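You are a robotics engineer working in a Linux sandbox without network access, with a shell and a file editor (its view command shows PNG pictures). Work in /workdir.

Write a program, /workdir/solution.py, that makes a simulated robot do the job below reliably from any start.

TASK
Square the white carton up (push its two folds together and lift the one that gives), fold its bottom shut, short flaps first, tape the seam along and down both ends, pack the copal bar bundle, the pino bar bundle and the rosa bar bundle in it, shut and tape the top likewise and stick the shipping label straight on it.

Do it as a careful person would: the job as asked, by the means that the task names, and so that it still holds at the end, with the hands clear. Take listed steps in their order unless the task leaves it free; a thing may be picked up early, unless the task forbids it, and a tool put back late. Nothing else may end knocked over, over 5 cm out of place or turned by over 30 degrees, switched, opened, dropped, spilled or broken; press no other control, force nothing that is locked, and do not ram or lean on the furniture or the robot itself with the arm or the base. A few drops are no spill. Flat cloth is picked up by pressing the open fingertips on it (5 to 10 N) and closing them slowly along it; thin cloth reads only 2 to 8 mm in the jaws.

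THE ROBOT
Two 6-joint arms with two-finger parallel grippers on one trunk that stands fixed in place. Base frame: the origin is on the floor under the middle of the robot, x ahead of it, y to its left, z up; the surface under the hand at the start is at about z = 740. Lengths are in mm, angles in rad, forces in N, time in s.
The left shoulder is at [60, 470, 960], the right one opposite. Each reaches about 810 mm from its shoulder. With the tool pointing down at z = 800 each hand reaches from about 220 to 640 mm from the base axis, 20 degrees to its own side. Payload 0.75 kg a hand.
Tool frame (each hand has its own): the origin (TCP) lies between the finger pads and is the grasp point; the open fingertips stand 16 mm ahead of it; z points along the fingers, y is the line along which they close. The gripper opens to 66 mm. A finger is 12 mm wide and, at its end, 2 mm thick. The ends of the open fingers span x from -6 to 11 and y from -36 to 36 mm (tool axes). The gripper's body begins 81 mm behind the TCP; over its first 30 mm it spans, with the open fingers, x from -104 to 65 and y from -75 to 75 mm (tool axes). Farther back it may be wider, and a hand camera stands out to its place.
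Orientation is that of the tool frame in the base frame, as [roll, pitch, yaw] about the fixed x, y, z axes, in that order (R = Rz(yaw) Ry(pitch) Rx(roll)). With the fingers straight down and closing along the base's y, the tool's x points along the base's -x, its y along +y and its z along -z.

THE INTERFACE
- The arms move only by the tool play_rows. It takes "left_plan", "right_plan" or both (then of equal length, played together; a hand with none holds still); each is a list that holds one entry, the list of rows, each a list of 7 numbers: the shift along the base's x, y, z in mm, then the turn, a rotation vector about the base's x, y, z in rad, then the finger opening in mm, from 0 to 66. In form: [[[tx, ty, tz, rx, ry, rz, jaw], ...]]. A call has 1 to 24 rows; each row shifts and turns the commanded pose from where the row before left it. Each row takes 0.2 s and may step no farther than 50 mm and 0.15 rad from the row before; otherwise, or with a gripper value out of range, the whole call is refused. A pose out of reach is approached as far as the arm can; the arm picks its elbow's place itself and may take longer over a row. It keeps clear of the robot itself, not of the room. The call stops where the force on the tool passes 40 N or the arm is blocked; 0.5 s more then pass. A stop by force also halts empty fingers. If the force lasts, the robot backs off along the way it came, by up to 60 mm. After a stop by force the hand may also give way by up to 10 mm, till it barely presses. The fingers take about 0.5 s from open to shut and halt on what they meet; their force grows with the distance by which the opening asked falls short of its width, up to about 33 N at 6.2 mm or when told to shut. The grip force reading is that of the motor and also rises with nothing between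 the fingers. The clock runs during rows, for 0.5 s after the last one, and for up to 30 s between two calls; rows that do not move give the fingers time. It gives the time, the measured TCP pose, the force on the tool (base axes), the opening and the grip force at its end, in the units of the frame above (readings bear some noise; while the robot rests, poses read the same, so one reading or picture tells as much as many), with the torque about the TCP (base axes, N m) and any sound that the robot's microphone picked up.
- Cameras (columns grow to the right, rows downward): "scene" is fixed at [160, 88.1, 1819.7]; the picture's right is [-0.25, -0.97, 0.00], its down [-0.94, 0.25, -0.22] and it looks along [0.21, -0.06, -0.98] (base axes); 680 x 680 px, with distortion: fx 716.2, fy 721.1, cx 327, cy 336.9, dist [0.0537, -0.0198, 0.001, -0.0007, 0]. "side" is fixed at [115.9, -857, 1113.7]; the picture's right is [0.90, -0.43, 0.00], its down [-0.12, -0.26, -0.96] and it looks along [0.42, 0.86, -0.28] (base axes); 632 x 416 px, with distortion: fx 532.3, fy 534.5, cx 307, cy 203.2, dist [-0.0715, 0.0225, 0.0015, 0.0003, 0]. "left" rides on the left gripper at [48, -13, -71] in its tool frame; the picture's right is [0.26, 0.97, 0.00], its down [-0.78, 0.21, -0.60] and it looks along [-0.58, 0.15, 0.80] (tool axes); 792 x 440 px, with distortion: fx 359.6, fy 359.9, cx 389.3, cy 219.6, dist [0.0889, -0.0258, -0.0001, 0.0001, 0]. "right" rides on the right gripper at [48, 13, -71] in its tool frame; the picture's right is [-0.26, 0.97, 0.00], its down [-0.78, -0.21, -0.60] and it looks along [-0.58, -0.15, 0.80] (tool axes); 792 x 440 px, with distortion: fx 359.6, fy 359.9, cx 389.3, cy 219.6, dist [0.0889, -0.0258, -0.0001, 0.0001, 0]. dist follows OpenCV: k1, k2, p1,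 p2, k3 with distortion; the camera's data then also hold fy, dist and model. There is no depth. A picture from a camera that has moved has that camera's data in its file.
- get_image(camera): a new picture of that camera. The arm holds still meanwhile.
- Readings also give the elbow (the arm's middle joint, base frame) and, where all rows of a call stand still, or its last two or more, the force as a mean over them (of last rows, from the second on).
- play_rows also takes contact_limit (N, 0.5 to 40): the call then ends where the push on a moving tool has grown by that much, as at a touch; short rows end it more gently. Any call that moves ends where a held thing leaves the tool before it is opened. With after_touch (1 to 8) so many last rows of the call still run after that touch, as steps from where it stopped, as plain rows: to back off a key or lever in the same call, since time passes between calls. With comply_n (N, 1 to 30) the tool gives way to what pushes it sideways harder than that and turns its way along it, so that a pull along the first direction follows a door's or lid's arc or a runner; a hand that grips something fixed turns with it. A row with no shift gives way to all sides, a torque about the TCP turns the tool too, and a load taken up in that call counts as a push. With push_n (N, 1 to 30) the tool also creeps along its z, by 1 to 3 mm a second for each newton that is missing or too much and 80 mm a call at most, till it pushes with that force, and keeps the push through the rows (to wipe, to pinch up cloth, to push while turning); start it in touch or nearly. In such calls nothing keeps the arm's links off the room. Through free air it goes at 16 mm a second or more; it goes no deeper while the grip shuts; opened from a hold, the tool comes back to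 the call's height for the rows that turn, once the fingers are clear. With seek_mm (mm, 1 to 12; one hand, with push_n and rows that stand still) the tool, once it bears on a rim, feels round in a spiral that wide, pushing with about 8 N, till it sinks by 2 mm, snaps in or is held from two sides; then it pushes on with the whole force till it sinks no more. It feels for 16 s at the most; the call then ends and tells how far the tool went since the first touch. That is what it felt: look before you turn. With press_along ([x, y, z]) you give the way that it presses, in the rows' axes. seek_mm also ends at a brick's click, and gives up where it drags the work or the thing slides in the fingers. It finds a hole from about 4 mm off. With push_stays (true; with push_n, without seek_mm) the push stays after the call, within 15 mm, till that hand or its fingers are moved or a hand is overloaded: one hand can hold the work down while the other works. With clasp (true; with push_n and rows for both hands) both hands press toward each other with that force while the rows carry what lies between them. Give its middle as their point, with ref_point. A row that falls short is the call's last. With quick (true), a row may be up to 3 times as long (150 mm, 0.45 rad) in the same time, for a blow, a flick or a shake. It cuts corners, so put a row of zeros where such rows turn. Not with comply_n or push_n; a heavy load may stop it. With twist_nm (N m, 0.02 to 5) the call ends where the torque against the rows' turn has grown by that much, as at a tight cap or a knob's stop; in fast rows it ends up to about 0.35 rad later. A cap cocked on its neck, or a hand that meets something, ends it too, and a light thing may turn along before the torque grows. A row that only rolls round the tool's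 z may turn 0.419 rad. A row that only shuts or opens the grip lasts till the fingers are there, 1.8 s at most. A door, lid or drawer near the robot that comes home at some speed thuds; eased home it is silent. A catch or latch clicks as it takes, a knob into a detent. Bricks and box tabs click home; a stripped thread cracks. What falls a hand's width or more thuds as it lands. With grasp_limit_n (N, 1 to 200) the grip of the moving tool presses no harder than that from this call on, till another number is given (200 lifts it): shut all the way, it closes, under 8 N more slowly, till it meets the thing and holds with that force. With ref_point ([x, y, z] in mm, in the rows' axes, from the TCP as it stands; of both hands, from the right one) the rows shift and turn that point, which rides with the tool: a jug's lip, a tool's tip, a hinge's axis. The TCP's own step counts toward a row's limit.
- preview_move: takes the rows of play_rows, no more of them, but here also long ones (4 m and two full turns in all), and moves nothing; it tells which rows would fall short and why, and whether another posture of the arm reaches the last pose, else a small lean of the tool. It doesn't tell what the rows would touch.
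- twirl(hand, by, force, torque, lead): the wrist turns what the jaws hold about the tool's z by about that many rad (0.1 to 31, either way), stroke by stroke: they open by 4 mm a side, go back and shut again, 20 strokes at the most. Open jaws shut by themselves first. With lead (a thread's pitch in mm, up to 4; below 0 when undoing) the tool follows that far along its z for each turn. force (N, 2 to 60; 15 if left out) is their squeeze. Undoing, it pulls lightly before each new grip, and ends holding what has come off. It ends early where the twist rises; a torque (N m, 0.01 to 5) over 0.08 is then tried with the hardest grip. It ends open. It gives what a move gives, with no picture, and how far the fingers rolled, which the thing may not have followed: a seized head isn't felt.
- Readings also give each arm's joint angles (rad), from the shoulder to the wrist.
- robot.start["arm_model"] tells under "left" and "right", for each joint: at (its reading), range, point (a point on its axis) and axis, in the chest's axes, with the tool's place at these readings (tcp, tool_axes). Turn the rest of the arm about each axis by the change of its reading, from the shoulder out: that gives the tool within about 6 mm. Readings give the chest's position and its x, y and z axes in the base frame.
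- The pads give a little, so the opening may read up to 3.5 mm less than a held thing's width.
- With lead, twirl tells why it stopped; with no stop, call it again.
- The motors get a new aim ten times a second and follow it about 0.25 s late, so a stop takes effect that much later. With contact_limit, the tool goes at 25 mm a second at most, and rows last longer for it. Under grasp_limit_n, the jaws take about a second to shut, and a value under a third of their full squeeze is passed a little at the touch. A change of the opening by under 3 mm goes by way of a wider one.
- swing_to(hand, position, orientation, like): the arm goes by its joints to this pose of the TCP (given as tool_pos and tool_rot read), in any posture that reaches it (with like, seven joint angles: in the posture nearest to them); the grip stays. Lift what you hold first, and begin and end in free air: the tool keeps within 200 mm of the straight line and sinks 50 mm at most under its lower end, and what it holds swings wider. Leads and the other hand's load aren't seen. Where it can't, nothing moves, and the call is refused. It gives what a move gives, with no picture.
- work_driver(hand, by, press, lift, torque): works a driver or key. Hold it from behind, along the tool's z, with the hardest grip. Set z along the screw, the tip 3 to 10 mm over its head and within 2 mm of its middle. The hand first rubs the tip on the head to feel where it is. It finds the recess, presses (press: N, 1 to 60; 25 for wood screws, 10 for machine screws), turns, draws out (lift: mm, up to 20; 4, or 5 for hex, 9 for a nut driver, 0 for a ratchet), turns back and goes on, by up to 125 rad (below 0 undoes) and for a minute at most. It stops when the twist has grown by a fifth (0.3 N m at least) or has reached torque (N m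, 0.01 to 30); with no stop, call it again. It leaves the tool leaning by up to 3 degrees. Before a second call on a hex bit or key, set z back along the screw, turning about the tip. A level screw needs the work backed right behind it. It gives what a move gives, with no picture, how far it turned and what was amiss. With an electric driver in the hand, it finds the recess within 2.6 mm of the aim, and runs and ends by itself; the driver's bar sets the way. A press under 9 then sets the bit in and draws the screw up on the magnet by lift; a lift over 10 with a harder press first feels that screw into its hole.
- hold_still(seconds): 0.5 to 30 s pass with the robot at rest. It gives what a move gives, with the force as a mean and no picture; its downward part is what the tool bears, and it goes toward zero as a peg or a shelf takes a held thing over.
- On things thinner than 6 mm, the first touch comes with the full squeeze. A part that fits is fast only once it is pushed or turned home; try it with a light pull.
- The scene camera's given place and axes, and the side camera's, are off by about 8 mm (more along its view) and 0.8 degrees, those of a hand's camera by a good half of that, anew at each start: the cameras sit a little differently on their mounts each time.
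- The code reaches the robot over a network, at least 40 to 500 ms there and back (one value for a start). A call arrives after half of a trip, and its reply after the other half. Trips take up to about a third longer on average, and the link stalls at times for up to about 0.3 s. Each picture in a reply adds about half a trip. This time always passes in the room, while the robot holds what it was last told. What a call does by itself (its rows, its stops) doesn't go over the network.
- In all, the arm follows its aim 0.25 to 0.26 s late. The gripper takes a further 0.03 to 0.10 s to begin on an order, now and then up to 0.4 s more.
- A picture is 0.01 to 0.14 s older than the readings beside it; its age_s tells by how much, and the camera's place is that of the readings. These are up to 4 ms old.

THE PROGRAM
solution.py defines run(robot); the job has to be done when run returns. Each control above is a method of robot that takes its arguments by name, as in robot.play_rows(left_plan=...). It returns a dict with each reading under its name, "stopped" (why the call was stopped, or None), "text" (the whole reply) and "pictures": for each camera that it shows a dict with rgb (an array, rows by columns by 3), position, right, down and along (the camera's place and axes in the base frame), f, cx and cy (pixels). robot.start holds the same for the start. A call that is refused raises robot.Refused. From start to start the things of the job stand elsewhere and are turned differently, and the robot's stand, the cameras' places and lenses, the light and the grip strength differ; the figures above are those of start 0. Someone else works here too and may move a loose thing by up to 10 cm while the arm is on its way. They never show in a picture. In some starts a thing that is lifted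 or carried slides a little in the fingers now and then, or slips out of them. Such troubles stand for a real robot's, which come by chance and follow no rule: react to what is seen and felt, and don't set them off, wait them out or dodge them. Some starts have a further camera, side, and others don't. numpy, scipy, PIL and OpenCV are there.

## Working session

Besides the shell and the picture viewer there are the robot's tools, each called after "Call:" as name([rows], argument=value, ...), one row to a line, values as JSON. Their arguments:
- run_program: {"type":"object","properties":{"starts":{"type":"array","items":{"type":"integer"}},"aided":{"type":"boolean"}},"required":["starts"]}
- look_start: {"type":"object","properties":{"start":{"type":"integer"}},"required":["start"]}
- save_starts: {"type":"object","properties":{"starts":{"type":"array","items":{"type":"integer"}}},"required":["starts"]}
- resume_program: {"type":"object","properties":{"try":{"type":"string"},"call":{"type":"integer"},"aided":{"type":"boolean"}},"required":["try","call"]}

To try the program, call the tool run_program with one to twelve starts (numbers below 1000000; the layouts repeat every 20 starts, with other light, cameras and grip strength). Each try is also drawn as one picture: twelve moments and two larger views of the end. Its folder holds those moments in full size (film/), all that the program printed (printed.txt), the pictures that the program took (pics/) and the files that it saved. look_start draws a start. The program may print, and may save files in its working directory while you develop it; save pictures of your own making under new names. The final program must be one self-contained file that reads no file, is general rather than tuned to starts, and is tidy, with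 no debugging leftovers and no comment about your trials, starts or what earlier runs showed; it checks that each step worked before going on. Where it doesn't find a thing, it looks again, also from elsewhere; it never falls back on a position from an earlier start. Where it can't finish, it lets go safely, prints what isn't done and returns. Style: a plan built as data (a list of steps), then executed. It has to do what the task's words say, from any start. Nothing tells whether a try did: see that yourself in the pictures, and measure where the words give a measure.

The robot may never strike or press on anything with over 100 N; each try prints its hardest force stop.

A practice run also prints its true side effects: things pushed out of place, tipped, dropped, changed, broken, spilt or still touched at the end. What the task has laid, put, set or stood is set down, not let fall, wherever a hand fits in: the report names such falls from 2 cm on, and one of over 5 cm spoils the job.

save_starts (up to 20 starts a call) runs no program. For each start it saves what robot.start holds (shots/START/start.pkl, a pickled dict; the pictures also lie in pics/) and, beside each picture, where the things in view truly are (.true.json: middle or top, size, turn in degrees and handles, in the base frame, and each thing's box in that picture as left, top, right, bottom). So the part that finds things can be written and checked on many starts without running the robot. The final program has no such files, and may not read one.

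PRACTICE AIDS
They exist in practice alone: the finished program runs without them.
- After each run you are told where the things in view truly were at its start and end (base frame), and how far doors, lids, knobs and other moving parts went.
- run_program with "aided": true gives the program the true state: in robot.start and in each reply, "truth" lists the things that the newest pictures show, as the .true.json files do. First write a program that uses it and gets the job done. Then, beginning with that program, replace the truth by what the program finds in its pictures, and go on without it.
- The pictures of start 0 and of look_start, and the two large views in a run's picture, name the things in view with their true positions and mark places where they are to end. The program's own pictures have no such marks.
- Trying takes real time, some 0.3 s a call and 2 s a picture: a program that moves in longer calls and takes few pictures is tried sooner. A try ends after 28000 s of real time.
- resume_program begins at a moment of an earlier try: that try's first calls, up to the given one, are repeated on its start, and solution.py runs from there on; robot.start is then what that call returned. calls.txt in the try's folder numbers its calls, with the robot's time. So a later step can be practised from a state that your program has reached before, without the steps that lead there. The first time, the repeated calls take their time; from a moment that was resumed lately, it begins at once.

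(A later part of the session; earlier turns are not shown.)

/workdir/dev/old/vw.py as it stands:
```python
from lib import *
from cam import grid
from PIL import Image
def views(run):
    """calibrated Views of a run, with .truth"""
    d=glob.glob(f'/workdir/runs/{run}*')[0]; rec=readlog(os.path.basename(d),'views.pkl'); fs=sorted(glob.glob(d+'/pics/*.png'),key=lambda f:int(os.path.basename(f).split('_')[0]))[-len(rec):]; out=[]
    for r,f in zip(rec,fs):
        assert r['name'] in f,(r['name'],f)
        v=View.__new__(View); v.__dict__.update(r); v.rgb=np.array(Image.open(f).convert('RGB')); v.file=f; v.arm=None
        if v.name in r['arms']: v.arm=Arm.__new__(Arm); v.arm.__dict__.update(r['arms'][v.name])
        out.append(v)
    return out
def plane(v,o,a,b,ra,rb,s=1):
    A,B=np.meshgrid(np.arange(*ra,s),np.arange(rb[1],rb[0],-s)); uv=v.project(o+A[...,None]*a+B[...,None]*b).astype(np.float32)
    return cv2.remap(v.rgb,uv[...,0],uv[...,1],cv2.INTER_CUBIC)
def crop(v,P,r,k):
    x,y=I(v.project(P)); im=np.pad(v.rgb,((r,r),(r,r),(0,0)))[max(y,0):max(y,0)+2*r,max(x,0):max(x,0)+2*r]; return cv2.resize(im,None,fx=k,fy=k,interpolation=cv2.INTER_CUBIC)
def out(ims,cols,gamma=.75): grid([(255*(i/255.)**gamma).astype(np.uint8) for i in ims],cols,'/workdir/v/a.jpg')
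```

```bash
cd /workdir/dev; cat src/65_flaps*; cat src/30_rig*
```

```text
# ---------------------------------------------------------------- steps: the flaps

@Motion("spread a long flap", (30, 40, 48), (0, 25, -25, 50, 75), (0, 90, -90))
def spreading(rig, arm, tilt, swivel, roll):
    carton = rig.carton
    outward = carton.axes[2] * arm.side
    R = leaning(level(swivel) @ -outward, tilt, -Z * arm.side) @ level(roll)

    def at(angle, force=0, gap=6, up=0, **way):
        point, normal = carton.on_flap(outward, -angle, 48)
        return Way(tip=point - gap * normal + Z * up, R=R, jaw=0, push=normal * force, speed=80, **way)

    yield {arm: [at(0, 0, 28, 70, hop=True), at(0, 0, 28), at(0, 0, 14), at(20, 4, 9),
                 *(at(angle, 7) for angle in (40, 55, 70, 85, 98)), stay(8, leaves=carton.folded(LONG, -85)),
                 at(80, 3), at(60, 0, 15), at(60, 0, 15, 90, leaves=carton.folded(LONG, -49))]}


def spread_long_flaps(rig):
    """Bend the long flaps outward, so that the hand fits between them."""
    if rig.carton.folds[LONG].max() > -35:
        rig.go({arm: spreading.plan(rig, arm)[0][arm] for arm in rig.arms})
        locate(rig, "carton")
    check(rig.carton.folds[LONG].max() < -35, "the long flaps do not stay apart")


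@Motion("fold the short flaps", (25, 30), (10, 14, 18), (5, 10, 0))
def short_folding(rig, left_tilt, last_tilt, right_tilt):
    def route(arm):
        outward = -u * arm.side

        def at(angle, force=0, up=0, **way):
            depth = 21 if arm is rig.left else 36   # any deeper, the hand would meet the long flaps
            point, normal = carton.on_flap(outward, angle, depth / max(-cos(angle), depth / 47))
            R, push = leaning(-u, right_tilt, -n), -normal * force
            if arm is rig.left:   # its fingers' straight flank faces the flap
                R = leaning(u, np.interp(angle, (90, 138), (left_tilt, last_tilt)), -u)
                point += outward * 0.4 * up - 2 * normal - R[:, 0] * np.interp(angle, (40, 80), (-3, 8))
                push -= Z * max(force - 5, 0)
            return Way(tip=point + 4 * normal + Z * up, R=R, jaw=0, push=push, **way)

        begin = min(carton.fold(outward), 0) - 22
        return [at(begin, up=70, hop=True), at(begin),
                *(at(angle, min(5, angle / 12), speed=70) for angle in (0, 20, 40, 60, 75, 90, 105)),
                at(120, 7, speed=70), at(138, 10, speed=40), at(155, 11, speed=30), stay(52),
                at(115, 2), at(90), at(90, up=110, leaves=carton.folded(SHORT, 88))]

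    carton, (_, u, n) = rig.carton, rig.carton.axes
    yield {arm: route(arm) for arm in rig.arms}


def fold_short_flaps(rig):
    """Fold both short flaps far into the carton, so that they spring back to level."""
    if rig.carton.folds[LONG].max() < 25:
        rig.go(*short_folding.plan(rig))
        locate(rig, "carton")
        check(rig.carton.folds[SHORT].min() > 80, "the short flaps do not stay down")


@Motion("fold the long flaps", (-35, -25, -45), (30, 45, 15, 0), (35, 42))
def long_folding(rig, left_swivel, right_swivel, tilt):
    carton, (_, u, n) = rig.carton, rig.carton.axes
    lean = level(left_swivel) @ u

    def at(arm, angle, force=0, up=0, out=0, roll=22, speed=60, **way):
        outward = n * arm.side
        point, normal = carton.on_flap(outward, angle, 47)
        thick = np.interp(angle, (0, 90), (1, 6.5) if arm is rig.left else (8, 4))
        tip = point - 20 * u + thick * normal + Z * up + outward * out
        if arm is rig.left:   # one finger folds; in the end the other holds the near flap too
            R = turn(lean, -roll) @ leaning(lean, tilt, -Z)
            return Way(tip=tip - 28 * R[:, 1], R=R, jaw=54, push=-normal * force, speed=speed, **way)
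        return Way(tip=tip, R=leaning(level(right_swivel) @ n, 35, Z), jaw=0, push=-normal * force, speed=speed, **way)

    def route(arm):
        rest = min(carton.fold(n * arm.side), 0)
        begin = rest - 20
        out = 30 * (begin < -35)
        return [at(arm, begin, 0, 85, out, hop=True), at(arm, begin, 0, 0, out, speed=150),
                at(arm, begin, speed=150),
                *(at(arm, angle, min(9, (angle - rest) / 8)) for angle in (rest, rest / 2, 0, 20, 40, 60, 75, 90, 90))]

    yield {arm: route(arm) for arm in rig.arms}
    yield {rig.left: [at(rig.left, 90, 7, roll=5, speed=80), at(rig.left, 90, 16, roll=0, speed=80),
                      stay(leaves=carton.folded(slice(4), 90))]}
    yield {rig.right: [Way(by=20 * Z - 20 * n), Way(by=70 * Z - 70 * n)]}


def fold_long_flaps(rig):
    """Fold both long flaps shut; the left hand goes on holding them."""
    rig.go(*long_folding.plan(rig))
    check(rig.left.tip[2] < TABLE + rig.carton.rim + 15, "the long flaps do not shut")
    locate(rig, "carton", free=[rig.right])
    check(rig.carton.folds[LONG].min() > 78, "a long flap stands open")


# ---------------------------------------------------------------- steps: tape and label

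SWIVELS = 0, -3, 3, -6, 6, -9, 9, -12, 12


def on_handle(gun, swivel):
    """Where the TCP and the tool are when they take the lying gun, and the direction to its head."""
    ahead = heading(gun.yaw + swivel)
    return gun.foot + 40 * heading(gun.yaw) + gun.height * Z, frame(-Z, ahead), ahead


@Motion("take the tape gun", SWIVELS, (0.7, 0.4), touches=("gun",))
def gun_taking(rig, swivel, reach):
    p, R, ahead = on_handle(rig.things["gun"], swivel)
    yield {rig.right: [Way(p + 110 * Z, R, 50, hop=True)]}
    yield {rig.right: [Way(p + 15 * Z), Way(p, rows=3), stay()]}
    yield {rig.right: [stay(6, jaw=0)]}
    yield {rig.right: [*(Way(p + 200 * (Z * sin(a) + ahead * reach * (1 - cos(a))), speed=100)
                         for a in (15, 30, 45, 60)), Way(by=30 * Z, speed=100), stay(2)]}
    yield {rig.right: [stay(3), Way(p + 270 * Z)]}


def take_gun(rig):
    """Lift the gun in a light grip, so that it swings head down till its handle meets the hand."""
    arm, gun = rig.right, rig.things["gun"]
    down, shut, lift, tighten = approach(rig, "gun", gun_taking, free=[arm])
    rig.go(down)
    rig.trim(arm, arm.goal[0][2] - TIP)
    rig.go(shut, grasp_limit_n=13)
    check(17 < arm.width < 26, "the gun is not in the hand")
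    arm.carried = 3.5, (vec(105, 15, 0) - gun.hold[0]) @ gun.hold[1] + TIP * Z
    rig.note(gun.held(arm.tip, arm.pose[1], gun.hold))
    rig.go(lift)
    rig.go(tighten, grasp_limit_n=200)
    check(17 < arm.width < 26, "the gun is not in the hand")


@Motion("lay the tape gun back", SWIVELS, (1, 0.6))
def gun_laying(rig, swivel, reach):
    gun = rig.things["gun"].homed
    p, R, ahead = on_handle(gun, swivel)
    p = p - 8 * ahead
    yield {rig.right: [gun.held(p + 244 * Z + 80 * reach * ahead, R, gun.hold).brought(gun.hold, hop=True),
                       *(Way(p + 205 * (Z * sin(a) + ahead * reach * (1 - cos(a))) + Z * a / 2, speed=80)
                         for a in (55, 45, 35, 25, 15, 7, 0)), stay()]}
    yield {rig.right: [stay(4, jaw=50, leaves=gun), Way(by=120 * Z)]}


def lay_gun_down(rig):
    arm, gun = rig.right, rig.things.get("gun")
    if arm.carried[0]:
        lower, leave = gun_laying.plan(rig.supposing(gun.homed))
        rig.go(lower)
        arm.carried = 0.0, Z
        rig.go(leave)
        locate(rig, "gun", rig.glance(arm), [arm])
    elif gun and gun.hangs:   # it has slipped out and lies somewhere below, maybe on the wrong side
        rig.note(changed(gun, side=-1).placed(*gun.place))


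@Motion("pick the fallen tape gun up", (0, 25, -25, 45, -45), (1, -1), (10, 30, 22, -10), (0.6, 0.1, 1, -0.6),
        touches=("gun",))
def gun_righting(rig, lean, sense, hang, reach):
    def at(gun, angle, reach, lean, up=0, **way):
        ahead = heading(gun.yaw)
        p = gun.foot + 249 * (Z * sin(angle) + ahead * reach * (1 - cos(angle))) + Z * up
        return Way(p, leaning(ahead * gun.side, lean, ahead * gun.side * sense), speed=100, **way)

    fallen, home, angles = rig.things["gun"], rig.things["gun"].homed, (80, 70, 60, 45, 30, 15, 6)
    top = at(home, 80, 1.1, hang, 35)
    hanging = changed(home, p=top.p, R=home.R @ turn(Y, 90))
    yield {rig.right: [at(fallen, 6, 0, lean, 110, jaw=50, hop=True)]}
    yield {rig.right: [at(fallen, 6, 0, lean, 15), at(fallen, 6, 0, lean, rows=3), stay(), stay(6, jaw=0),
                       *(at(fallen, a, reach, lean + (hang - lean) * a / 80) for a in angles[::-1]),
                       Way(by=35 * Z), stay(3)]}
    yield {rig.right: [stay(3), changed(top, hop=True, leaves=hanging), at(home, 80, 1.1, hang + 30, 35),
                       *(at(home, a, 1.1, (hang + 30) * a / 80) for a in angles),
                       stay(), stay(4, jaw=50, leaves=home), Way(by=120 * Z)]}


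@Motion("tip the tape gun over", (1, -1), (15, 35, -10), (0, 90, -90), touches=("gun",),
        makeshift=lambda side, *_: side < 0)
def gun_tipping(rig, side, tilt, roll):
    gun = rig.things["gun"]
    top, away = gun.blocks()[1].p + 33 * Z, -side * gun.R[:, 2]
    lying = changed(gun, side=side).placed(*gun.place + 47 * away - 24 * side * Z)
    R = leaning(rig.right.toward(top), tilt, -rig.right.toward(top)) @ level(roll)
    yield {rig.right: [Way(tip=top - 60 * away + 70 * Z, R=R, jaw=0, hop=True), Way(tip=top - 60 * away),
                       Way(tip=top + 18 * away, speed=30), stay(3), Way(by=90 * Z, leaves=lying)]}


def return_gun(rig):
    """Bring the gun to its place; if it has fallen, hang it head down by its handle and lay it on the right side."""
    lay_gun_down(rig)
    if rig.things["gun"].astray:
        locate(rig, "gun", free=[rig.right])
    if rig.things["gun"].side == 0:
        rig.go(*gun_tipping.plan(rig))
        locate(rig, "gun", free=[rig.right])
    if rig.things["gun"].astray:
        lift, lay = approach(rig, "gun", gun_righting, free=[rig.right])
        rig.go(lift, grasp_limit_n=13)
        rig.go(lay, grasp_limit_n=200)
        locate(rig, "gun", rig.glance(rig.right), [rig.right])
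    check(not rig.things["gun"].astray, "the gun is not in its place")


LEAST_STEEP = 68


def stroke(first, steep):
    """The roller's place along the seam and over the lid, the gun's lean, its push along and up, and the speed.

    The steeper the gun points at a wall, the less the push pries the jaws open. At speed 0 it dwells.
    """
    def dab(up):
        return (116, up, steep, -10, 0, 25), (116, up, steep, -10, 0, 0)

    return (((-150, 30, 5, 0, 0, 100),),
            ((-150, 30, 5, 0, 0, 100), (-136, -46, first, 0, 0, 100)),
            ((-115, -46, first, 8, 0, 30), (-115, -46, first, 8, 0, 0), (-116, -30, -65, 7, 2, 25),
             (-116, -12, -69, 8, 2, 25)),
            ((-116, 12, -69, 8, 2, 25), (-116, 30, -66, 6, 2, 25), (-110, 34, -48, 4, 2, 30),
             (-101, 30, -28, 3, 1, 30), (-93, 20, -18, 2, 0, 30), (-93, 10, -15, 0, -7, 30)),
            ((-50, 10, -12, 3, -7, 40),),
            ((20, 10, -12, 2, -7, 50), (90, 8, 25, 2, -7, 50), (110, 8, 35, 2, -6, 25), (128, 8, 55, 0, 0, 30),
             (131, -11, steep, 0, 0, 30), *dab(-11),
             (127, -15, steep, 0, 0, 30), (124, -22, steep, 0, 0, 30),   # off the wall's rim again
             *dab(-22), *dab(-30), *dab(-37)),
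            ((116, -34, steep - 3, -8, 0, 5), (115, -42, 40, -5, 0, 3), (116, -42, 24, -4, 0, 40)),
            ((160, -30, 10, 0, 0, 80), (180, 55, 5, 0, 0, 100)))


@Motion("tape the seam", (0, 3, -3, 5), (-60, -45), (48, 40), makeshift=lambda cant, *_: cant != 0)
def taping(rig, steep, cant, swivel, tilt):
    carton, gun, (foot, u, n) = rig.carton, rig.things["gun"], rig.carton.axes
    lid = foot + Z * (carton.rim + 2)

    def at(along, up, lean, push, lift, _):
        R = turn(u, cant) @ frame(-n, u * sin(lean) - Z * cos(lean))
        there = changed(gun, p=lid - u * along + Z * up - R @ gun.roller, R=R)
        return there.brought(gun.hold, push=gun.firmness * (Z * lift - u * push), speed=240)

    def stretch(*stages):
        route = []
        for a, b in zip(stages, stages[1:]):
            d = vec(b) - a
            count = int(max(norm(d[:2]) / (0.2 * b[5]), abs(d[2]) / 5, norm(d[3:5]) / 2)) + 1 if b[5] else 4
            route += [at(*(a + t * d)) for t in fractions(count)]
        return {rig.right: route + [stay()]}

    beside = lid + 54 * n - 20 * u + 5 * Z
    stages = stroke(-55 if carton.upper == TOP else -65, steep)   # the roll has to clear the bench
    stretches = [stretch(before[-1], *some) for before, some in zip(stages, stages[1:])]
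    yield {rig.right: [changed(at(*stages[0][0]), hop=True)]}
    yield from stretches[:4]
    yield {rig.left: [Way(tip=beside + 25 * Z, R=leaning(level(swivel) @ u, tilt, -Z), jaw=0, speed=90),
                      Way(tip=beside + 2 * Z, speed=90), Way(tip=beside, push=-20 * Z, rows=2, leaves=carton)]}
    yield from stretches[4:]


def press_harder(rig):
    gun = rig.things["gun"]
    if not gun.pries:
        rig.note(changed(gun, firmness=min(gun.firmness + 0.25, 1.5)))


def unrolls(rig, *phases):
    """Go through the phases; tell whether tape is heard to come off the roll."""
    rig.heard = ""
    rig.go(*phases)
    return "rip" in rig.heard


def tape_seam(rig):
    """Roll the tape up the right end, along the seam and down the left end, and cut it there."""
    steep = next((lean for lean in (78, 72) if taping.room(rig, lean, enough=6) > 6), LEAST_STEEP)
    (left, right), variant = rig.arms, (steep, *taping.variant(rig, steep))
    rig.go(next(taping.phases(rig, *variant)), {left: [Way(push=-22 * Z)]})
    hold, width = grip_on(rig, right, "gun", Gun.hold, (5, 1, 5, 3, 4, 0.6), rig.glance(*rig.arms)), right.width
    check(hold, "the gun does not hang as it should")
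    rig.note(changed(rig.things["gun"], hold=hold))
    for _ in range(3):
        _, lower, stick, climb, roll, *rest = taping.phases(rig, *variant)
        again = {right: [Way(by=15 * rig.carton.axes[1]), lower[right][-2]]}
        sticks = unrolls(rig, again if right.push.any() else lower, stick)
        gun = rig.note(changed(rig.things["gun"], pries=right.width > width + 0.8))
        if sticks or gun.pries:
            break
        press_harder(rig)
    rig.go(climb)
    for _ in range(2):
        lag = gun.held(right.tip, right.pose[1], hold).nose - rig.things["gun"].nose
        if norm(lag) > 20 or right.width > width + 0.55:   # caught under the flaps' ends
            rig.go({right: [Way(by=35 * Z, speed=30), stay(2), changed(climb[right][-2], speed=40), stay()]})
    check(unrolls(rig, roll), "the tape does not stick")
    if right.width > width + 2.5:
        rig.go({right: [changed(climb[right][-2], speed=40)]})
        raise Trouble("the gun is caught on the carton")
    rig.go({left: [Way(by=25 * Z, speed=90)]}, *rest, {left: [Way(by=30 * Z), Way(by=60 * Z + 100 * Y)]})
    rig.note(changed(rig.things["gun"], pries=gun.pries))


def shows_tape(views, carton, point, normal):
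    """Whether the carton's face is much less blue at a point than to its sides, in most views of it."""
    points, votes = point + np.outer((0, 42, -42), carton.axes[2]), 0
    for view in views:
        facing = unit(view.p - point) @ normal
        if view.shows(points).all() and facing > 0.25:
            red, _, blue = view.colours(points).T
            blueness = blue / red
            votes += facing * (0.72 - blueness[0] / blueness[1:].max())
    return votes > 0


def check_tape(rig):
    foot, u, _ = rig.carton.axes
    rig.go({arm: viewing.plan(rig, arm, foot + Z * rig.carton.rim - u * arm.side * 70, swivel)[0][arm]
            for arm, swivel in zip(rig.arms, (15, -60))})
    views = locate(rig, "carton", rig.glance(*rig.arms))
    carton, (foot, u, _) = rig.carton, rig.carton.axes
    lid = foot + Z * (carton.rim + 2)
    spots = [(lid + u * along, Z) for along in range(-100, 101, 20)]
    rig.tapings[carton.upper] += 1
    tail = (12, 30, 49) if rig.tapings[carton.upper] < 3 else (12, 30)   # after three strips, shorter ends do
    spots += [(lid + out * (END + 2) - Z * down, out) for out in (u, -u) for down in tail]
    if not all(shows_tape(views, carton, *spot) for spot in spots):
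        press_harder(rig)
        raise Trouble("the tape has gaps")


DROOP = 31   # degrees by which the label hangs down from the fingers


def label_place(carton):
    """The label, as it is to lie on the front top flap."""
    foot, u, _ = carton.axes
    return Label("label", foot - carton.R[:, 2] * 30 + Z * (carton.rim + 2), frame(Z, u))


def label_laying(rig, grip):
    """Phases that lay the label on the carton, far edge first, and press it on."""
    carton, (left, right), label = rig.carton, rig.arms, label_place(rig.carton)
    middle, u, flat = label.p, label.R[:, 0], label.gripped(grip)
    ahead = heading(yaw_of(flat.R[:, 2]))
    span = np.max((label.points(1000) - flat.tip) @ ahead)

    def arc(angle, up=0, **way):
        return Way(tip=flat.tip + span * (ahead * (1 - cos(angle)) + Z * sin(angle)) + Z * up, R=flat.R, **way)

    def over(along, up, force=0, **way):
        return Way(tip=middle + u * along + Z * up, R=leaning(-u, 12, -Z), jaw=30, push=-Z * force, speed=80, **way)

    yield {left: [arc(36, 55, hop=True), arc(36, 8), stay(2), *(arc(angle, speed=30) for angle in (34, 25, 15, 5))],
           right: [over(110, 70, hop=True)]}
    yield {right: [over(25, 25), over(25, 2), over(25, -1, 10), stay(2, leaves=carton)]}
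    yield {left: [Way(by=4 * Z, jaw=8), stay(2), Way(by=4 * Z - 30 * ahead, speed=30),
                  Way(by=30 * Z - 30 * ahead, speed=60), Way(by=80 * Z + 100 * Y)]}
    yield {right: [way for along in (0, -20, -38, 38) for way in
                   (Way(by=12 * Z, speed=80), over(along, 10), over(along, -1, 10), stay(2))] + [Way(by=100 * Z)]}


@Motion("stick the label on", (0, -15, 15, -30, -37), (65, 58), (1, -1), touches=("feeder", "carton"))
def labelling(rig, swivel, tilt, sense):
    label = rig.things["feeder"].label
    toward = heading(swivel)
    grip, back = (vec(-31, 0, 0), leaning(toward, tilt, np.cross(Z, toward) * sense)), -label.R @ toward
    yield {rig.left: [label.gripped(grip, 35 * back + 80 * Z, jaw=26, hop=True)]}
    yield {rig.left: [label.gripped(grip, 32 * back), label.gripped(grip, rows=4), stay(), stay(4, jaw=0),
                      Way(by=15 * Z + 5 * back, speed=30), Way(by=40 * Z + 30 * back, speed=40), Way(by=70 * Z)]}
    seen = heading(np.degrees(np.arctan2(sin(swivel) * cos(DROOP), cos(swivel))))   # from above, as it hangs
    yield from label_laying(rig, (grip[0], leaning(seen, tilt, np.cross(Z, seen) * sense)))


def stick_label(rig):
    rig.park(rig.right)
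    rig.go(*approach(rig, "feeder", labelling))
    views = locate(rig, "carton")
    over_tape = label_place(rig.carton).p + 15 * rig.carton.R[:, 2]
    check(not shows_tape(views, rig.carton, over_tape, Z), "the label is not on the carton")


# ---------------------------------------------------------------- the robot

NO_PUSH = np.zeros(3)
CALL_ROWS = 24


class Way:
    """A waypoint of one hand: the TCP at p, or the fingertips at tip, or a shift by.

    Turn and jaw stay as they are if left out; the push ends unless it is given again.
    The hand goes there in a straight line, or with hop by any route through free air.
    leaves is a thing that the hand acts on, as it is meant to be by then.
    """

    def __init__(self, p=None, R=None, jaw=None, tip=None, by=None, push=NO_PUSH,
                 rows=1, speed=150, hop=False, leaves=None):
        self.p, self.R, self.jaw, self.tip, self.by, self.push = p, R, jaw, tip, by, push
        self.rows, self.speed, self.hop, self.leaves = rows, speed, hop, leaves

    def after(self, p, R, jaw, push=NO_PUSH):
        R = R if self.R is None else self.R
        if self.p is not None:
            p = self.p
        if self.tip is not None:
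            p = self.tip - TIP * R[:, 2]
        if self.by is not None:
            p = p + self.by
        return p, R, jaw if self.jaw is None else self.jaw, push if self.push is None else self.push


def stay(rows=1, jaw=None, leaves=None):
    return Way(jaw=jaw, push=None, rows=rows, speed=np.inf, leaves=leaves)


class Rig:
    """The robot, moved and read in true coordinates, and what it knows of the bench."""

    def __init__(self, robot):
        self.robot = robot
        self.left, self.right = self.arms = Arm("left", 1), Arm("right", -1)
        self.fixed_cameras = [c for c in ("scene", "side") if c in robot.start["pictures"]]
        self.camera_errors, self.whites = {}, {}
        self.origin = np.zeros(3)   # where the origin of the robot's readings lies
        self.album = []             # the views taken for the calibration
        self.things = {}            # by name, as they should be by now
        self.last_seen = {}
        self.heard = ""
        self.fold_trim = 0.0        # how much higher than usual the flat carton's fold is to be pushed
        self.tapings = collections.Counter()   # how often each end of the carton has been taped
        self.bare = None            # which cells of BENCH_GRID were bare bench at first
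        self.take(robot.start)
        self.rest_here()

    @property
    def carton(self):
        return self.things["carton"]

    @property
    def bench_front(self):
        return BENCH_GRID[np.argmax(self.bare.sum(1) > 60), 0, 0]

    def is_bare(self, points):
        cells = np.rint((points - BENCH_GRID[0, 0]) / CELL).astype(int)[:, :2]
        return self.bare[tuple(np.clip(cells, 0, vec(self.bare.shape) - 1).astype(int).T)].mean() > 0.95

    def other(self, arm):
        return self.right if arm is self.left else self.left

    def note(self, thing):
        self.things[thing.name] = thing
        return thing

    def supposing(self, thing):
        return changed(self, things={**self.things, thing.name: thing})

    def blocks(self, *but):
        """All that stands on the bench, but for the named things."""
        return [block for name, thing in self.things.items() if name not in but for block in thing.blocks()]

    def shift_origin(self, shift):
        self.origin = self.origin + shift
        for arm in self.arms:
            arm.shoulder = arm.shoulder + shift
            arm.aim, arm.goal = ((p + shift, R) for p, R in (arm.aim, arm.goal))

    def take(self, reply):
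        self.heard += str(reply.get("heard", ""))
        for arm in self.arms:
            R = Rotation.from_euler("xyz", reply[arm.name + "_tool_rot"]).as_matrix()
            arm.read = arm.ik(self.origin + reply[arm.name + "_tool_pos"], R)
            arm.width = reply[arm.name + "_gripper_width"]
            arm.force = vec(reply[arm.name + "_wrist_force"])

    def rest_here(self):
        self.unsure = {arm.name for arm in self.arms}
        for arm in self.arms:
            arm.aim, arm.goal, arm.push = arm.fk(arm.read), arm.pose, NO_PUSH

    def call(self, control, **arguments):
        try:
            reply = getattr(self.robot, control)(**arguments)
        except self.robot.Refused as refusal:
            self.rest_here()
            raise Trouble(f"a move was refused ({refusal})") from refusal
        self.take(reply)
        if reply.get("stopped") or any("out of reach" in key for key in reply):
            self.rest_here()
            raise Trouble(f"a move was cut short ({reply['stopped'] or 'out of reach'})")

    def look(self, camera):
        picture = self.robot.get_image(camera=camera)["pictures"][camera]
        view = View(camera, picture, self.arms, self.origin).correct(self.camera_errors.get(camera, np.zeros(6)))
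        return view.develop(self.whites[camera]) if self.whites else view

    def glance(self, *arms):
        """New pictures from the fixed cameras and from these hands."""
        self.call("hold_still", seconds=0.5)
        return [self.look(camera) for camera in (*self.fixed_cameras, *(arm.name for arm in arms))]

    def swing(self, arm, p, R):
        """Go to a pose by an absolute command, which also makes the aim known."""
        arm.aim = arm.aim_for(p, R, NO_PUSH)
        self.call("swing_to", hand=arm.name, position=(arm.aim[0] - self.origin).tolist(),
                  orientation=Rotation.from_matrix(arm.aim[1]).as_euler("xyz").tolist(),
                  like=np.insert(arm.ik(*arm.aim), 2, 0).tolist())
        self.unsure.discard(arm.name)

    def play(self, paths, **options):
        """Follow {arm: [(p, R, jaw, push), ...]}, one entry a row."""
        for arm, path in paths.items():
            if min(arm.slack(*station[:2]) for station in path) < min(-4, arm.slack(*arm.goal) - 1):
                raise Trouble(f"the {arm.name} hand cannot reach there")
        rows = []
        for stations in zip(*paths.values()):
            steps = []
            for arm, (p, R, jaw, push) in zip(paths, stations):
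                old, arm.aim, arm.jaw = arm.aim, arm.aim_for(p, R, push), jaw
                steps.append(np.r_[arm.aim[0] - old[0], rotvec(arm.aim[1] @ old[1].T), jaw])
            steps = vec(steps)
            parts = int(max(norm(steps[:, :3]).max() / 49, norm(steps[:, 3:6]).max() / 0.148)) + 1
            steps[:, :6] /= parts
            rows += [steps] * parts
        for first in range(0, len(rows), CALL_ROWS):
            plans = {arm.name + "_plan": [vec(rows[first:first + CALL_ROWS])[:, k].tolist()]
                     for k, arm in enumerate(paths)}
            self.call("play_rows", **plans, **options)

    def follow(self, legs, **options):
        """Move through [{arm: Way}, ...] in straight lines."""
        paths = {arm: [(*arm.goal, arm.jaw, arm.push)] for arm in legs[0]}
        for leg in legs:
            ends = [(paths[arm][-1], way.after(*paths[arm][-1])) for arm, way in leg.items()]
            count = max(max(way.rows, int(np.ceil(stride(a, b) / (0.2 * way.speed) - 1e-6)))
                        for way, (a, b) in zip(leg.values(), ends))
            for path, (a, b) in zip(paths.values(), ends):
                path += [(a[0] + t * (b[0] - a[0]), spin(t * rotvec(b[1] @ a[1].T)) @ a[1],
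                          b[2], a[3] + t * (b[3] - a[3])) for t in fractions(count)]
        self.play({arm: path[1:] for arm, path in paths.items()}, **options)

    def travel(self, leg):
        """Move to {arm: Way} through free air, by the plainest route that keeps clear."""
        routes, cargo = {}, {}
        for arm, way in leg.items():
            p, R, jaw, _ = way.after(*arm.goal, arm.jaw)
            routes[arm] = detours(arm, p, R, jaw, 250 if way.leaves else 500)
            if way.leaves:
                cargo[arm] = (way.leaves.points(30) - p) @ R
        blocks = self.blocks(*(way.leaves.name for way in leg.values() if way.leaves))

        def timed(waiting, *picks):
            moves = {arm: routes[arm][pick] for arm, pick in zip(routes, picks)}
            if waiting:
                moves[waiting] = [stay()] * len(moves[self.other(waiting)]) + moves[waiting]
            return moves

        def margin(option, _):
            moves = timed(*option)
            return passage({arm: [stay()] + moves.get(arm, []) for arm in self.arms}, blocks, cargo)

        orders = (None, *leg) if len(leg) > 1 else (None,)
        options = mixes(orders, *(range(len(route)) for route in routes.values()))
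        self.go(timed(*choose("move the hands", margin, options)))
        for arm in leg:
            if arm.name in self.unsure or norm(arm.pose[0] - arm.goal[0]) > 9:
                self.swing(arm, *arm.goal)

    def go(self, *phases, **options):
        """Move through phases of the form {arm: [Way, ...]}, the hands in step."""
        for phase in phases:
            legs = [dict(zip(phase, ways)) for ways in itertools.zip_longest(*phase.values(), fillvalue=stay())]
            for hops, some in itertools.groupby(legs, lambda leg: any(way.hop for way in leg.values())):
                some = list(some)
                if hops:
                    for leg in some:
                        self.travel({arm: way for arm, way in leg.items() if way.hop})
                else:
                    self.follow(some, **options)
                self.things.update({way.leaves.name: way.leaves for leg in some for way in leg.values() if way.leaves})

    def park(self, *arms):
        arms = [arm for arm in arms if norm(arm.goal[0] - parked(arm)[0]) > 20]
        self.go({arm: [Way(*parked(arm), hop=True)] for arm in arms})

    def trim(self, arm, height):
        """Bring the fingertips as near to a height as the joints' friction lets them come."""
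        for _ in range(4):
            if abs(height - arm.tip[2]) > 0.7:
                self.go({arm: [Way(by=0.7 * (height - arm.tip[2]) * Z)]})

    def feel_down(self, *arms):
        """Lower the hands bit by bit till they rest on the bench; give their tips' heights over it."""
        free = {arm: arm.force[2] for arm in arms}
        for _ in range(7):
            self.go({arm: [Way(by=-1.5 * Z)] for arm in free})
            free = {arm: min(force, arm.force[2]) for arm, force in free.items() if arm.force[2] < force + 4.5}
        return {arm: np.clip(arm.tip[2] - TABLE, -4, 3) for arm in arms}
```

View /workdir/runs/084_start128/film.png

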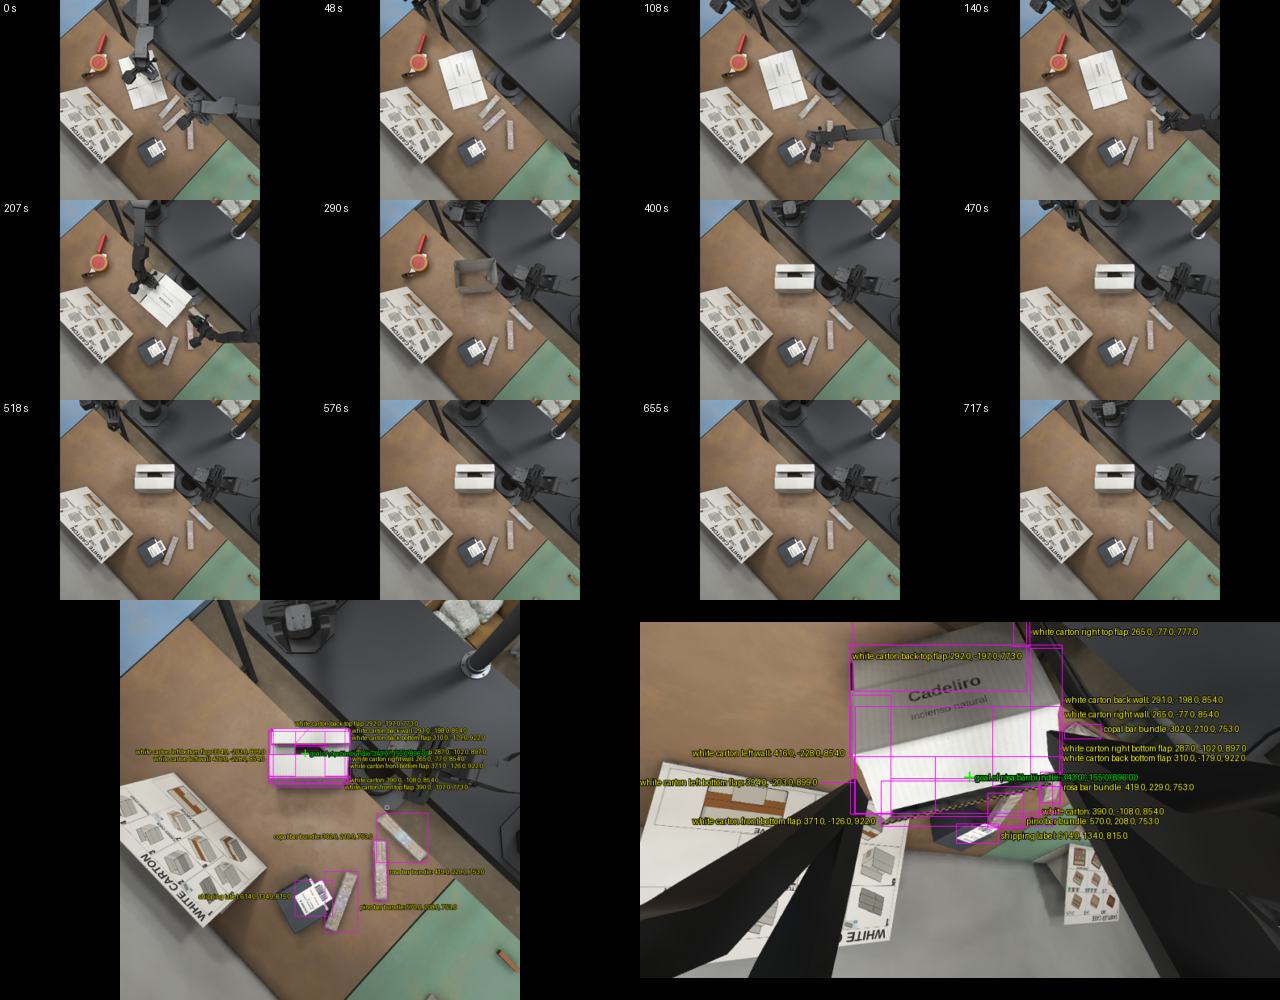

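```bash
cd /workdir; grep -n "left the tool" runs/084_start*/calls.txt | cut -c1-260; wc -l runs/084_start128/calls.txt; tail -50 runs/084_start128/calls.txt | cut -c1-200
```

```text
317 runs/084_start128/calls.txt
268 562.4 s play_rows
269 563.6 s hold_still
270 563.7 s get_image
271 564.1 s get_image
272 564.4 s get_image
273 575.2 s play_rows
274 576.4 s hold_still
275 576.5 s get_image
276 576.8 s get_image
277 577.1 s get_image
278 595.9 s play_rows
279 596.8 s play_rows
280 598.0 s hold_still
281 598.1 s get_image
282 598.4 s get_image
283 598.7 s get_image
284 624.9 s play_rows
285 627.2 s play_rows
286 630.7 s play_rows
287 634.2 s play_rows
288 635.3 s hold_still
289 635.5 s get_image
290 635.8 s get_image
291 636.1 s get_image
292 636.4 s get_image
293 640.7 s play_rows
294 641.9 s hold_still
295 642.0 s get_image
296 642.4 s get_image
297 642.7 s get_image
298 653.4 s play_rows
299 654.5 s hold_still
300 654.7 s get_image
301 655.1 s get_image
302 655.4 s get_image
303 673.4 s play_rows
304 674.2 s play_rows
305 675.4 s hold_still
306 675.6 s get_image
307 675.9 s get_image
308 676.2 s get_image
309 705.3 s play_rows
310 707.6 s play_rows
311 711.1 s play_rows
312 714.6 s play_rows
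313 715.7 s hold_still
314 715.9 s get_image
315 716.2 s get_image
316 716.6 s get_image
317 716.9 s get_image
```

```bash
cd /workdir; sed -n 175,225p runs/084_start128/calls.txt | tr '\n' ';'; echo; ls runs/084_start128/pics | grep png | tr '\n' ' '; cat dev/vw.py
```

```text
175 310.5 s play_rows;176 316.0 s play_rows;177 318.7 s play_rows;178 322.0 s play_rows;179 323.1 s hold_still;180 323.3 s get_image;181 323.7 s get_image;182 324.0 s get_image;183 324.3 s get_image;184 331.5 s play_rows;185 333.7 s play_rows;186 338.4 s play_rows;187 340.7 s play_rows;188 342.4 s play_rows;189 347.9 s play_rows;190 350.2 s play_rows;191 351.3 s hold_still;192 351.5 s get_image;193 351.8 s get_image;194 352.1 s get_image;195 358.1 s play_rows;196 362.8 s play_rows;197 363.9 s hold_still;198 364.1 s get_image;199 364.4 s get_image;200 364.7 s get_image;201 368.1 s play_rows;202 370.4 s play_rows;203 373.7 s play_rows;204 377.6 s play_rows;205 379.6 s play_rows;206 383.5 s play_rows;207 387.2 s play_rows;208 389.4 s play_rows;209 393.6 s play_rows;210 394.5 s swing_to;211 395.4 s swing_to;212 398.9 s play_rows;213 400.0 s hold_still;214 400.2 s get_image;215 400.5 s get_image;216 400.8 s get_image;217 401.1 s get_image;218 405.7 s play_rows;219 406.9 s hold_still;220 407.1 s get_image;221 407.4 s get_image;222 407.7 s get_image;223 418.1 s play_rows;224 419.3 s hold_still;225 419.4 s get_image;
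000_left.png 000_right.png 000_scene.png 000_side.png 006_left.png 007_right.png 011_left.png 012_right.png 018_left.png 019_right.png 025_left.png 026_right.png 030_left.png 031_right.png 035_left.png 036_right.png 040_scene.png 041_side.png 042_left.png 044_right.png 045_side.png 048_scene.png 049_side.png 053_scene.png 054_side.png 055_left.png 060_scene.png 061_side.png 062_left.png 067_scene.png 068_side.png 069_left.png 075_scene.png 076_side.png 077_left.png 079_scene.png 080_side.png 083_scene.png 084_side.png 085_left.png 089_scene.png 090_side.png 091_left.png 096_scene.png 097_side.png 098_left.png 103_scene.png 104_side.png 105_left.png 108_scene.png 109_side.png 110_left.png 111_right.png 118_scene.png 119_side.png 120_left.png 121_right.png 124_scene.png 125_side.png 126_left.png 127_right.png 156_scene.png 157_side.png 158_left.png 159_right.png 163_scene.png 164_side.png 165_right.png 173_scene.png 174_side.png 175_left.png 176_right.png 181_scene.png 182_side.png 183_left.png 184_right.png 193_scene.png 194_side.png 195_left.png 196_right.png 205_scene.png 206_side.png 207_left.png 208_right.png 218_scene.png 219_side.png 220_right.png 224_scene.png 225_side.png 226_right.png 241_scene.png 242_side.png 243_left.png 244_right.png 247_scene.png 248_side.png 249_right.png 252_scene.png 253_side.png 254_right.png 258_scene.png 259_side.png 260_right.png 267_scene.png 268_side.png 269_left.png 270_right.png 273_scene.png 274_side.png 275_right.png 278_scene.png 279_side.png 280_right.png 284_scene.png 285_side.png 286_right.png 293_scene.png 294_side.png 295_left.png 296_right.png 299_scene.png 300_side.png 301_right.png 304_scene.png 305_side.png 306_right.png 310_scene.png 311_side.png 312_right.png 319_scene.png 320_side.png 321_left.png 322_right.png 325_scene.png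 326_side.png 327_right.png 330_scene.png 331_side.png 332_right.png 336_scene.png 337_side.png 338_right.png 345_scene.png 346_side.png 347_left.png 348_right.png #!/usr/bin/env python3
# vw.py RUN_start n0 n1 [size] [thing] [o=overlay believed|t=true] [r=radius]  -> v/a.jpg ; crops about the thing
import os; os.environ['OMP_NUM_THREADS']='1'
import lib; from lib import *
from PIL import Image; import sys, cam
def rundir(r): return glob.glob('/workdir/runs/'+(r.replace('_','_start') if 'start' not in r else r)+'*')[0] if not os.path.isdir('/workdir/runs/'+r.replace('_','_start')) else '/workdir/runs/'+r.replace('_','_start')
def views(r,n0=0,n1=9999,dev=False):
    d=rundir(r); rec=loads(d+'/views.pkl'); fs=[f for f in sorted(glob.glob(d+'/pics/*.png'),key=lambda f:int(os.path.basename(f).split('_')[0]))][-len(rec):]
    g=loads(d+'/marks.pkl')[-1]['rig']; out=[]
    for x,f in zip(rec,fs):
        v=x['view']
        if n0<=v.n<=n1:
            assert v.name in f,(v.name,f)
            v.rgb=np.array(Image.open(f).convert('RGB')); v.truth,v.things,v.shift,v.file=x['truth'],x['things'],x['shift'],f
            v.true=lambda name,v=v:true_thing(v.truth,name,v.shift)
            x['view']=None
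            yield v.develop(g.whites[v.name]) if dev else v
def crop(v,p,r=170,size=400,things=(),pts=(),tag=''):
    c=v.project(vec(p)); k=size/(2*r*v.K[0,0]/norm(p-v.p)); M=vec([k,0,size/2-k*c[0]],[0,k,size/2-k*c[1]])
    im=cv2.warpAffine(v.rgb,M,(size,size),flags=cv2.INTER_CUBIC); f=lambda P:np.rint(v.project(P)@M[:,:2].T+M[:,2]).astype(int)
    for th,col in zip(things,((0,255,0),(255,0,255))):
        for b in th.blocks():
            o=vec(b.outline((v.p-b.p)@b.R))
            for q in f(b.p+o[:,:3]@b.R.T) if len(o) else (): cv2.circle(im,tuple(map(int,q)),0,col,-1)
    for P,col in pts: cv2.circle(im,tuple(map(int,f(vec(P)))),2,col,-1)
    cv2.putText(im,f'{tag} {v.n} {v.name}',(4,14),0,0.45,(255,255,0),1); return im
def sheet(ims,cols=4): cam.grid(ims,cols,'/workdir/v/a.jpg')
if __name__=='__main__':
    a=sys.argv[1:]; opt=dict(x.split('=') for x in a if '=' in x); a=[x for x in a if '=' not in x]; ims=[]; name=opt.get('n','carton')
    for r,n0,n1 in zip(a[::3],a[1::3],a[2::3]):
        for v in views(r,int(n0),int(n1)):
            if v.name in opt.get('c',v.name):
                t=v.true(name) or v.things[name]
                ims.append(crop(v,t.p+Z*float(opt.get('z',30)),float(opt.get('r',170)),int(opt.get('s',380)),[dict(t=t,b=v.things[name])[k] for k in opt.get('o','')],tag=r))
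    sheet(ims,int(opt.get('cols',4)))
```

```bash
cd /workdir/dev; cat src/35_room*; cat src/50_start* | head -30
```

```text
# ---------------------------------------------------------------- room to move

DOWN = frame(-Z, -X)
STAND = Block((-115, 0, 733), (300, 700, 100))
ARM_FEET = [Drum((60, y, 833), (radius, radius, height)) for y in (470, -470)
            for radius, height in ((120, 67), (80, 187))]
FINGER_BALLS = vec((2, 0, 9, 6), (3, 4, -8, 8), (4, 8, -28, 11), (11, 11, -50, 13), (0, 12, -72, 14),
                   (-7, 4, -8, 8), (-16, 8, -28, 10), (-26, 11, -50, 13))
HAND_BALLS = vec(*((0, y, -96, 15) for y in (-60, -35, 35, 60)),
                 *((x, y, -96, 15) for x in (-20, 20) for y in (-25, 0, 25)),
                 (48, 13, -83, 17), (48, -13, -83, 17), (-52, 0, -118, 22), (-84, 0, -108, 24),
                 (0, 0, -130, 32), (0, 0, -165, 28), (0, 0, -200, 32))
FOREARM_BALLS = 7
AMPLE = 10   # mm of room beyond which no better variant is sought


def parked(arm):
    return vec(320, 500 * arm.side, 1060), DOWN


def poses(arm, route, count=0):
    """Positions, rotations and jaws along a list of ways, kept up for at least count entries."""
    states = [(*arm.goal, arm.jaw, NO_PUSH)]
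    for way in route + [stay()] * (count - len(route)):
        states.append(way.after(*states[-1]))
    return [vec(column) for column in zip(*states[1:])][:3]


def balls(arm, p, R, jaw, cargo=None):
    """Spheres (x, y, z, radius) for the forearm, hand, fingers and cargo in each of the poses."""
    finger = FINGER_BALLS + np.outer(jaw, [0, 0.5, 0, 0])[:, None]
    parts = [np.tile(HAND_BALLS, (len(p), 1, 1)), finger, finger * [1, -1, 1, 1]]
    if cargo is not None:
        parts.append(np.tile(np.insert(cargo, 3, 5, axis=1), (len(p), 1, 1)))
    hand = np.concatenate(parts, 1)
    hand[..., :3] = p[:, None] + hand[..., :3] @ R.transpose(0, 2, 1)
    q = arm.ik(p, R)
    elbow = arm.shoulder + about_z(-arm.side * q[:, 0]) @ about_y(q[:, 1]) @ UPPER_ARM
    fore = np.linspace(elbow, p - HAND * R[..., 2], FOREARM_BALLS, endpoint=False, axis=1)
    return np.concatenate([np.insert(fore, 3, 30, axis=2), hand], 1)


def whole_arm(arm, read, jaw):
    """Spheres that cover all of an arm at those readings, with no gaps between them."""
    joints, _, (p, R) = arm.chain(read + arm.offsets)
    body = balls(arm, p[None], R[None], [jaw])[0]
    fingers = [np.linspace([*(p + R @ (2, side * (jaw / 2 + 1), 11)), 6.5],
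                           [*(p + R @ (0, side * (jaw / 2 + 20), -70)), 24], 16) for side in (1, -1)]
    limbs = [np.linspace([*a, 45], [*b, 45], 9) for a, b in zip((joints[0] - 130 * Z, *joints[1:3]), joints[1:4])]
    return np.concatenate([body[FOREARM_BALLS:FOREARM_BALLS + len(HAND_BALLS)], *fingers, *limbs])


def clearance(thing, blocks):
    """The gap between a thing and the nearest of the blocks, if that is less than 60 mm."""
    points = thing.points()
    size = norm(points - thing.p).max() + 60
    return min([60] + [block.distance(points).min() for block in blocks if block.distance(thing.p) < size])


def margins(ways, blocks=(), touched=(), cargo=None):
    """Yield the margins, in mm, by which {arm: [Way, ...]} stay in reach and clear of things.

    Fingers and cargo, but no other part, may meet the bench and the blocks that are touched.
    """
    count, bodies = max(map(len, ways.values())), []
    for arm, route in ways.items():
        p, R, jaw = poses(arm, route, count)
        yield arm.slack(p, R)
        q = arm.ik(p, R)
        leaps = np.abs(np.diff(q, axis=0, prepend=q[:1]))
        leaps[[i for i, way in enumerate(route) if way.hop]] = 0
        yield 60 * (1.6 - leaps)
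        bodies.append(balls(arm, p, R, jaw, (cargo or {}).get(arm)))
    for body in bodies:
        bare = body[:, :FOREARM_BALLS + len(HAND_BALLS)]
        yield 4 * (bare[..., 2] - bare[..., 3] - TABLE)   # heights are known best
        for some, part in ((STAND, *ARM_FEET, *blocks), body), (touched, bare):
            for block in some:
                yield block.distance(part[..., :3]) - part[..., 3]
    for a, b in itertools.combinations(bodies, 2):
        yield norm(a[:, :, None, :3] - b[:, None, :, :3]) - a[:, :, None, 3] - b[:, None, :, 3] - 6


def passage(ways, blocks, cargo):
    """The least margin of a move, where a tight place at its very start or end is no fault."""
    steps = np.max([norm(np.diff(poses(arm, route, max(map(len, ways.values())))[0], axis=0))
                    for arm, route in ways.items()], 0)
    gone = np.r_[0, np.cumsum(steps + 5)]
    near_start, near_end = np.clip(1.5 - gone / 60, 0, 1), np.clip(1.5 - (gone[-1] - gone) / 60, 0, 1)
    least = np.inf
    for margin in margins(ways, blocks, cargo=cargo):
        m = margin.reshape(len(gone), -1).min(1)
        excuse = np.maximum(np.maximum(near_start, m == m[0]) * max(12 - m[0], 0),
                            np.maximum(near_end, m == m[-1]) * max(12 - m[-1], 0))
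        least = min(least, (m + excuse).min())
    return least


def within_reach(arm, p, R):
    """The pose, or one near it that the arm can take."""
    stretch = p - HAND * R[:, 2] - arm.shoulder
    q = arm.ik(p - unit(stretch) * max(norm(stretch) - REACH + 14, 0), R) - arm.offsets
    return arm.fk(np.clip(q, JOINT_MIN + 0.045, JOINT_MAX - 0.045) + arm.offsets)


def detours(arm, p, R, jaw, speed):
    """Routes of a free hand to a pose, turning its joints evenly, the plainest first."""
    def lifted(p, R, up, back=0):
        return within_reach(arm, p + Z * up + unit((parked(arm)[0] - p) * [1, 1, 0] + 1e-3) * back, R)

    def through(*vias):
        route, stops = [], (arm.goal, *vias, (p, R))
        for a, b in zip(stops, stops[1:]):
            qa, qb = arm.ik(*a), arm.ik(*b)
            count = int(norm((qb - qa) * [1.3, 1.3, 1, 0.8, 1, 0.8]) / 0.13) + 1
            for t in fractions(count):
                here = arm.fk(qa + t * (qb - qa))
                sag = a[0][2] + t * (b[0][2] - a[0][2]) - here[0][2]
                route.append(Way(*(lifted(*here, sag) if sag > 2 else here), jaw, speed=speed))
        return route

    here = arm.goal
    return [through(), through(lifted(*here, 70), lifted(p, R, 50)),
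            through(lifted(*here, 160), lifted(p, R, 130)),
            through(lifted(*here, 50), lifted(*here, 110, 130), lifted(p, R, 110, 130), lifted(p, R, 50)),
            through(lifted(*here, 90), lifted(*here, 150, 90), parked(arm), lifted(p, R, 150, 90), lifted(p, R, 70))]


def best(margin, options, enough=-np.inf):
    """The first of the options with ample room, or else the one with the most, and that room.

    margin(option, enough) may cut its work short once it knows that it gives less than enough.
    """
    found, most = None, -np.inf
    for option in options:
        room = margin(option, max(most, enough))
        if room > most:
            found, most = option, room
        if most >= AMPLE:
            break
    return found, most


def least(rooms, enough):
    found = np.inf
    for room in rooms:
        found = min(found, np.min(room))
        if found <= enough:
            break
    return found


def choose(what, margin, options):
    option, room = best(margin, options)
    if room < -3:
        raise Trouble(f"there is no room to {what}")
    return option


def mixes(*choices):
    """All combinations of the choices, those of early entries first."""
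    picks = sorted(itertools.product(*(range(len(c)) for c in choices)), key=sum)
    return [tuple(c[i] for c, i in zip(choices, pick)) for pick in picks]


class Motion:
    """One thing to do with the hands, in variants.

    Put before a function that yields its phases, whose last arguments are picked from the choices.
    A makeshift variant counts as tight, however much room it has.
    """

    def __init__(self, purpose, *choices, touches=(), makeshift=lambda *option: False):
        self.purpose, self.options, self.touches, self.makeshift = purpose, mixes(*choices), touches, makeshift

    def __call__(self, phases):
        self.phases = phases
        return self

    def rooms(self, rig, *arguments):
        ways = {}
        for phase in self.phases(rig, *arguments):
            done = max(map(len, ways.values()), default=0)
            for arm, route in phase.items():
                before = ways.get(arm, route[:1] * done)
                ways[arm] = before + [stay()] * (done - len(before)) + route
        states = dict.fromkeys(way.leaves for route in ways.values() for way in route if way.leaves)
        moved = {thing.name for thing in states}
        blocks = rig.blocks(*moved, *self.touches)
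        yield from margins(ways, blocks, [b for name in self.touches for b in rig.things[name].firm_blocks()])
        for name in moved:
            before = clearance(rig.things[name], blocks + [STAND])
            gaps = (clearance(thing, blocks + [STAND]) for thing in states if thing.name == name)
            yield from (2 * gap - AMPLE for gap in gaps if gap < before - 1)

    def margin(self, rig, *arguments):
        def of(option, enough):
            most = 3 if self.makeshift(*option) else np.inf
            return least(itertools.chain([most], self.rooms(rig, *arguments, *option)), enough)

        return of

    def room(self, rig, *arguments, enough=-np.inf):
        return best(self.margin(rig, *arguments), self.options, enough)[1]

    def variant(self, rig, *arguments):
        return choose(self.purpose, self.margin(rig, *arguments), self.options)

    def plan(self, rig, *arguments):
        return list(self.phases(rig, *arguments, *self.variant(rig, *arguments)))


# ---------------------------------------------------------------- steps: getting ready

BUNDLES = "copal", "pino", "rosa"
BENCH_MIDDLE = vec(560, -110, 780)
LOOKOUTS = ((460, 160, 1080, 30), (260, 320, 1000, -10), (260, 140, 1100, -170),
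            (340, 240, 1020, -100), (450, 300, 950, -120), (280, 480, 960, -40))


def check(good, complaint):
    if not good:
        raise Trouble(complaint)


def approach(rig, name, motion, *arguments, free=None):
    """Go to where a motion begins and look at the named thing again; give the motion's other phases."""
    for _ in range(4):
        before, variant = rig.things[name], motion.variant(rig, *arguments)
        first = next(motion.phases(rig, *arguments, *variant))
        rig.go(first)
        locate(rig, name, rig.glance(*first), free)
        if norm(rig.things[name].points(1000) - before.points(1000)).max() < 18:
            first, *rest = motion.phases(rig, *arguments, *variant)
            rig.go({arm: [changed(route[-1], hop=False)] for arm, route in first.items()})
            return rest
    raise Trouble(f"the {name} does not stay in its place")


def calibrate(rig):
    """Look at the bench from several postures and find the errors of joints and cameras."""
    rig.album = []
```

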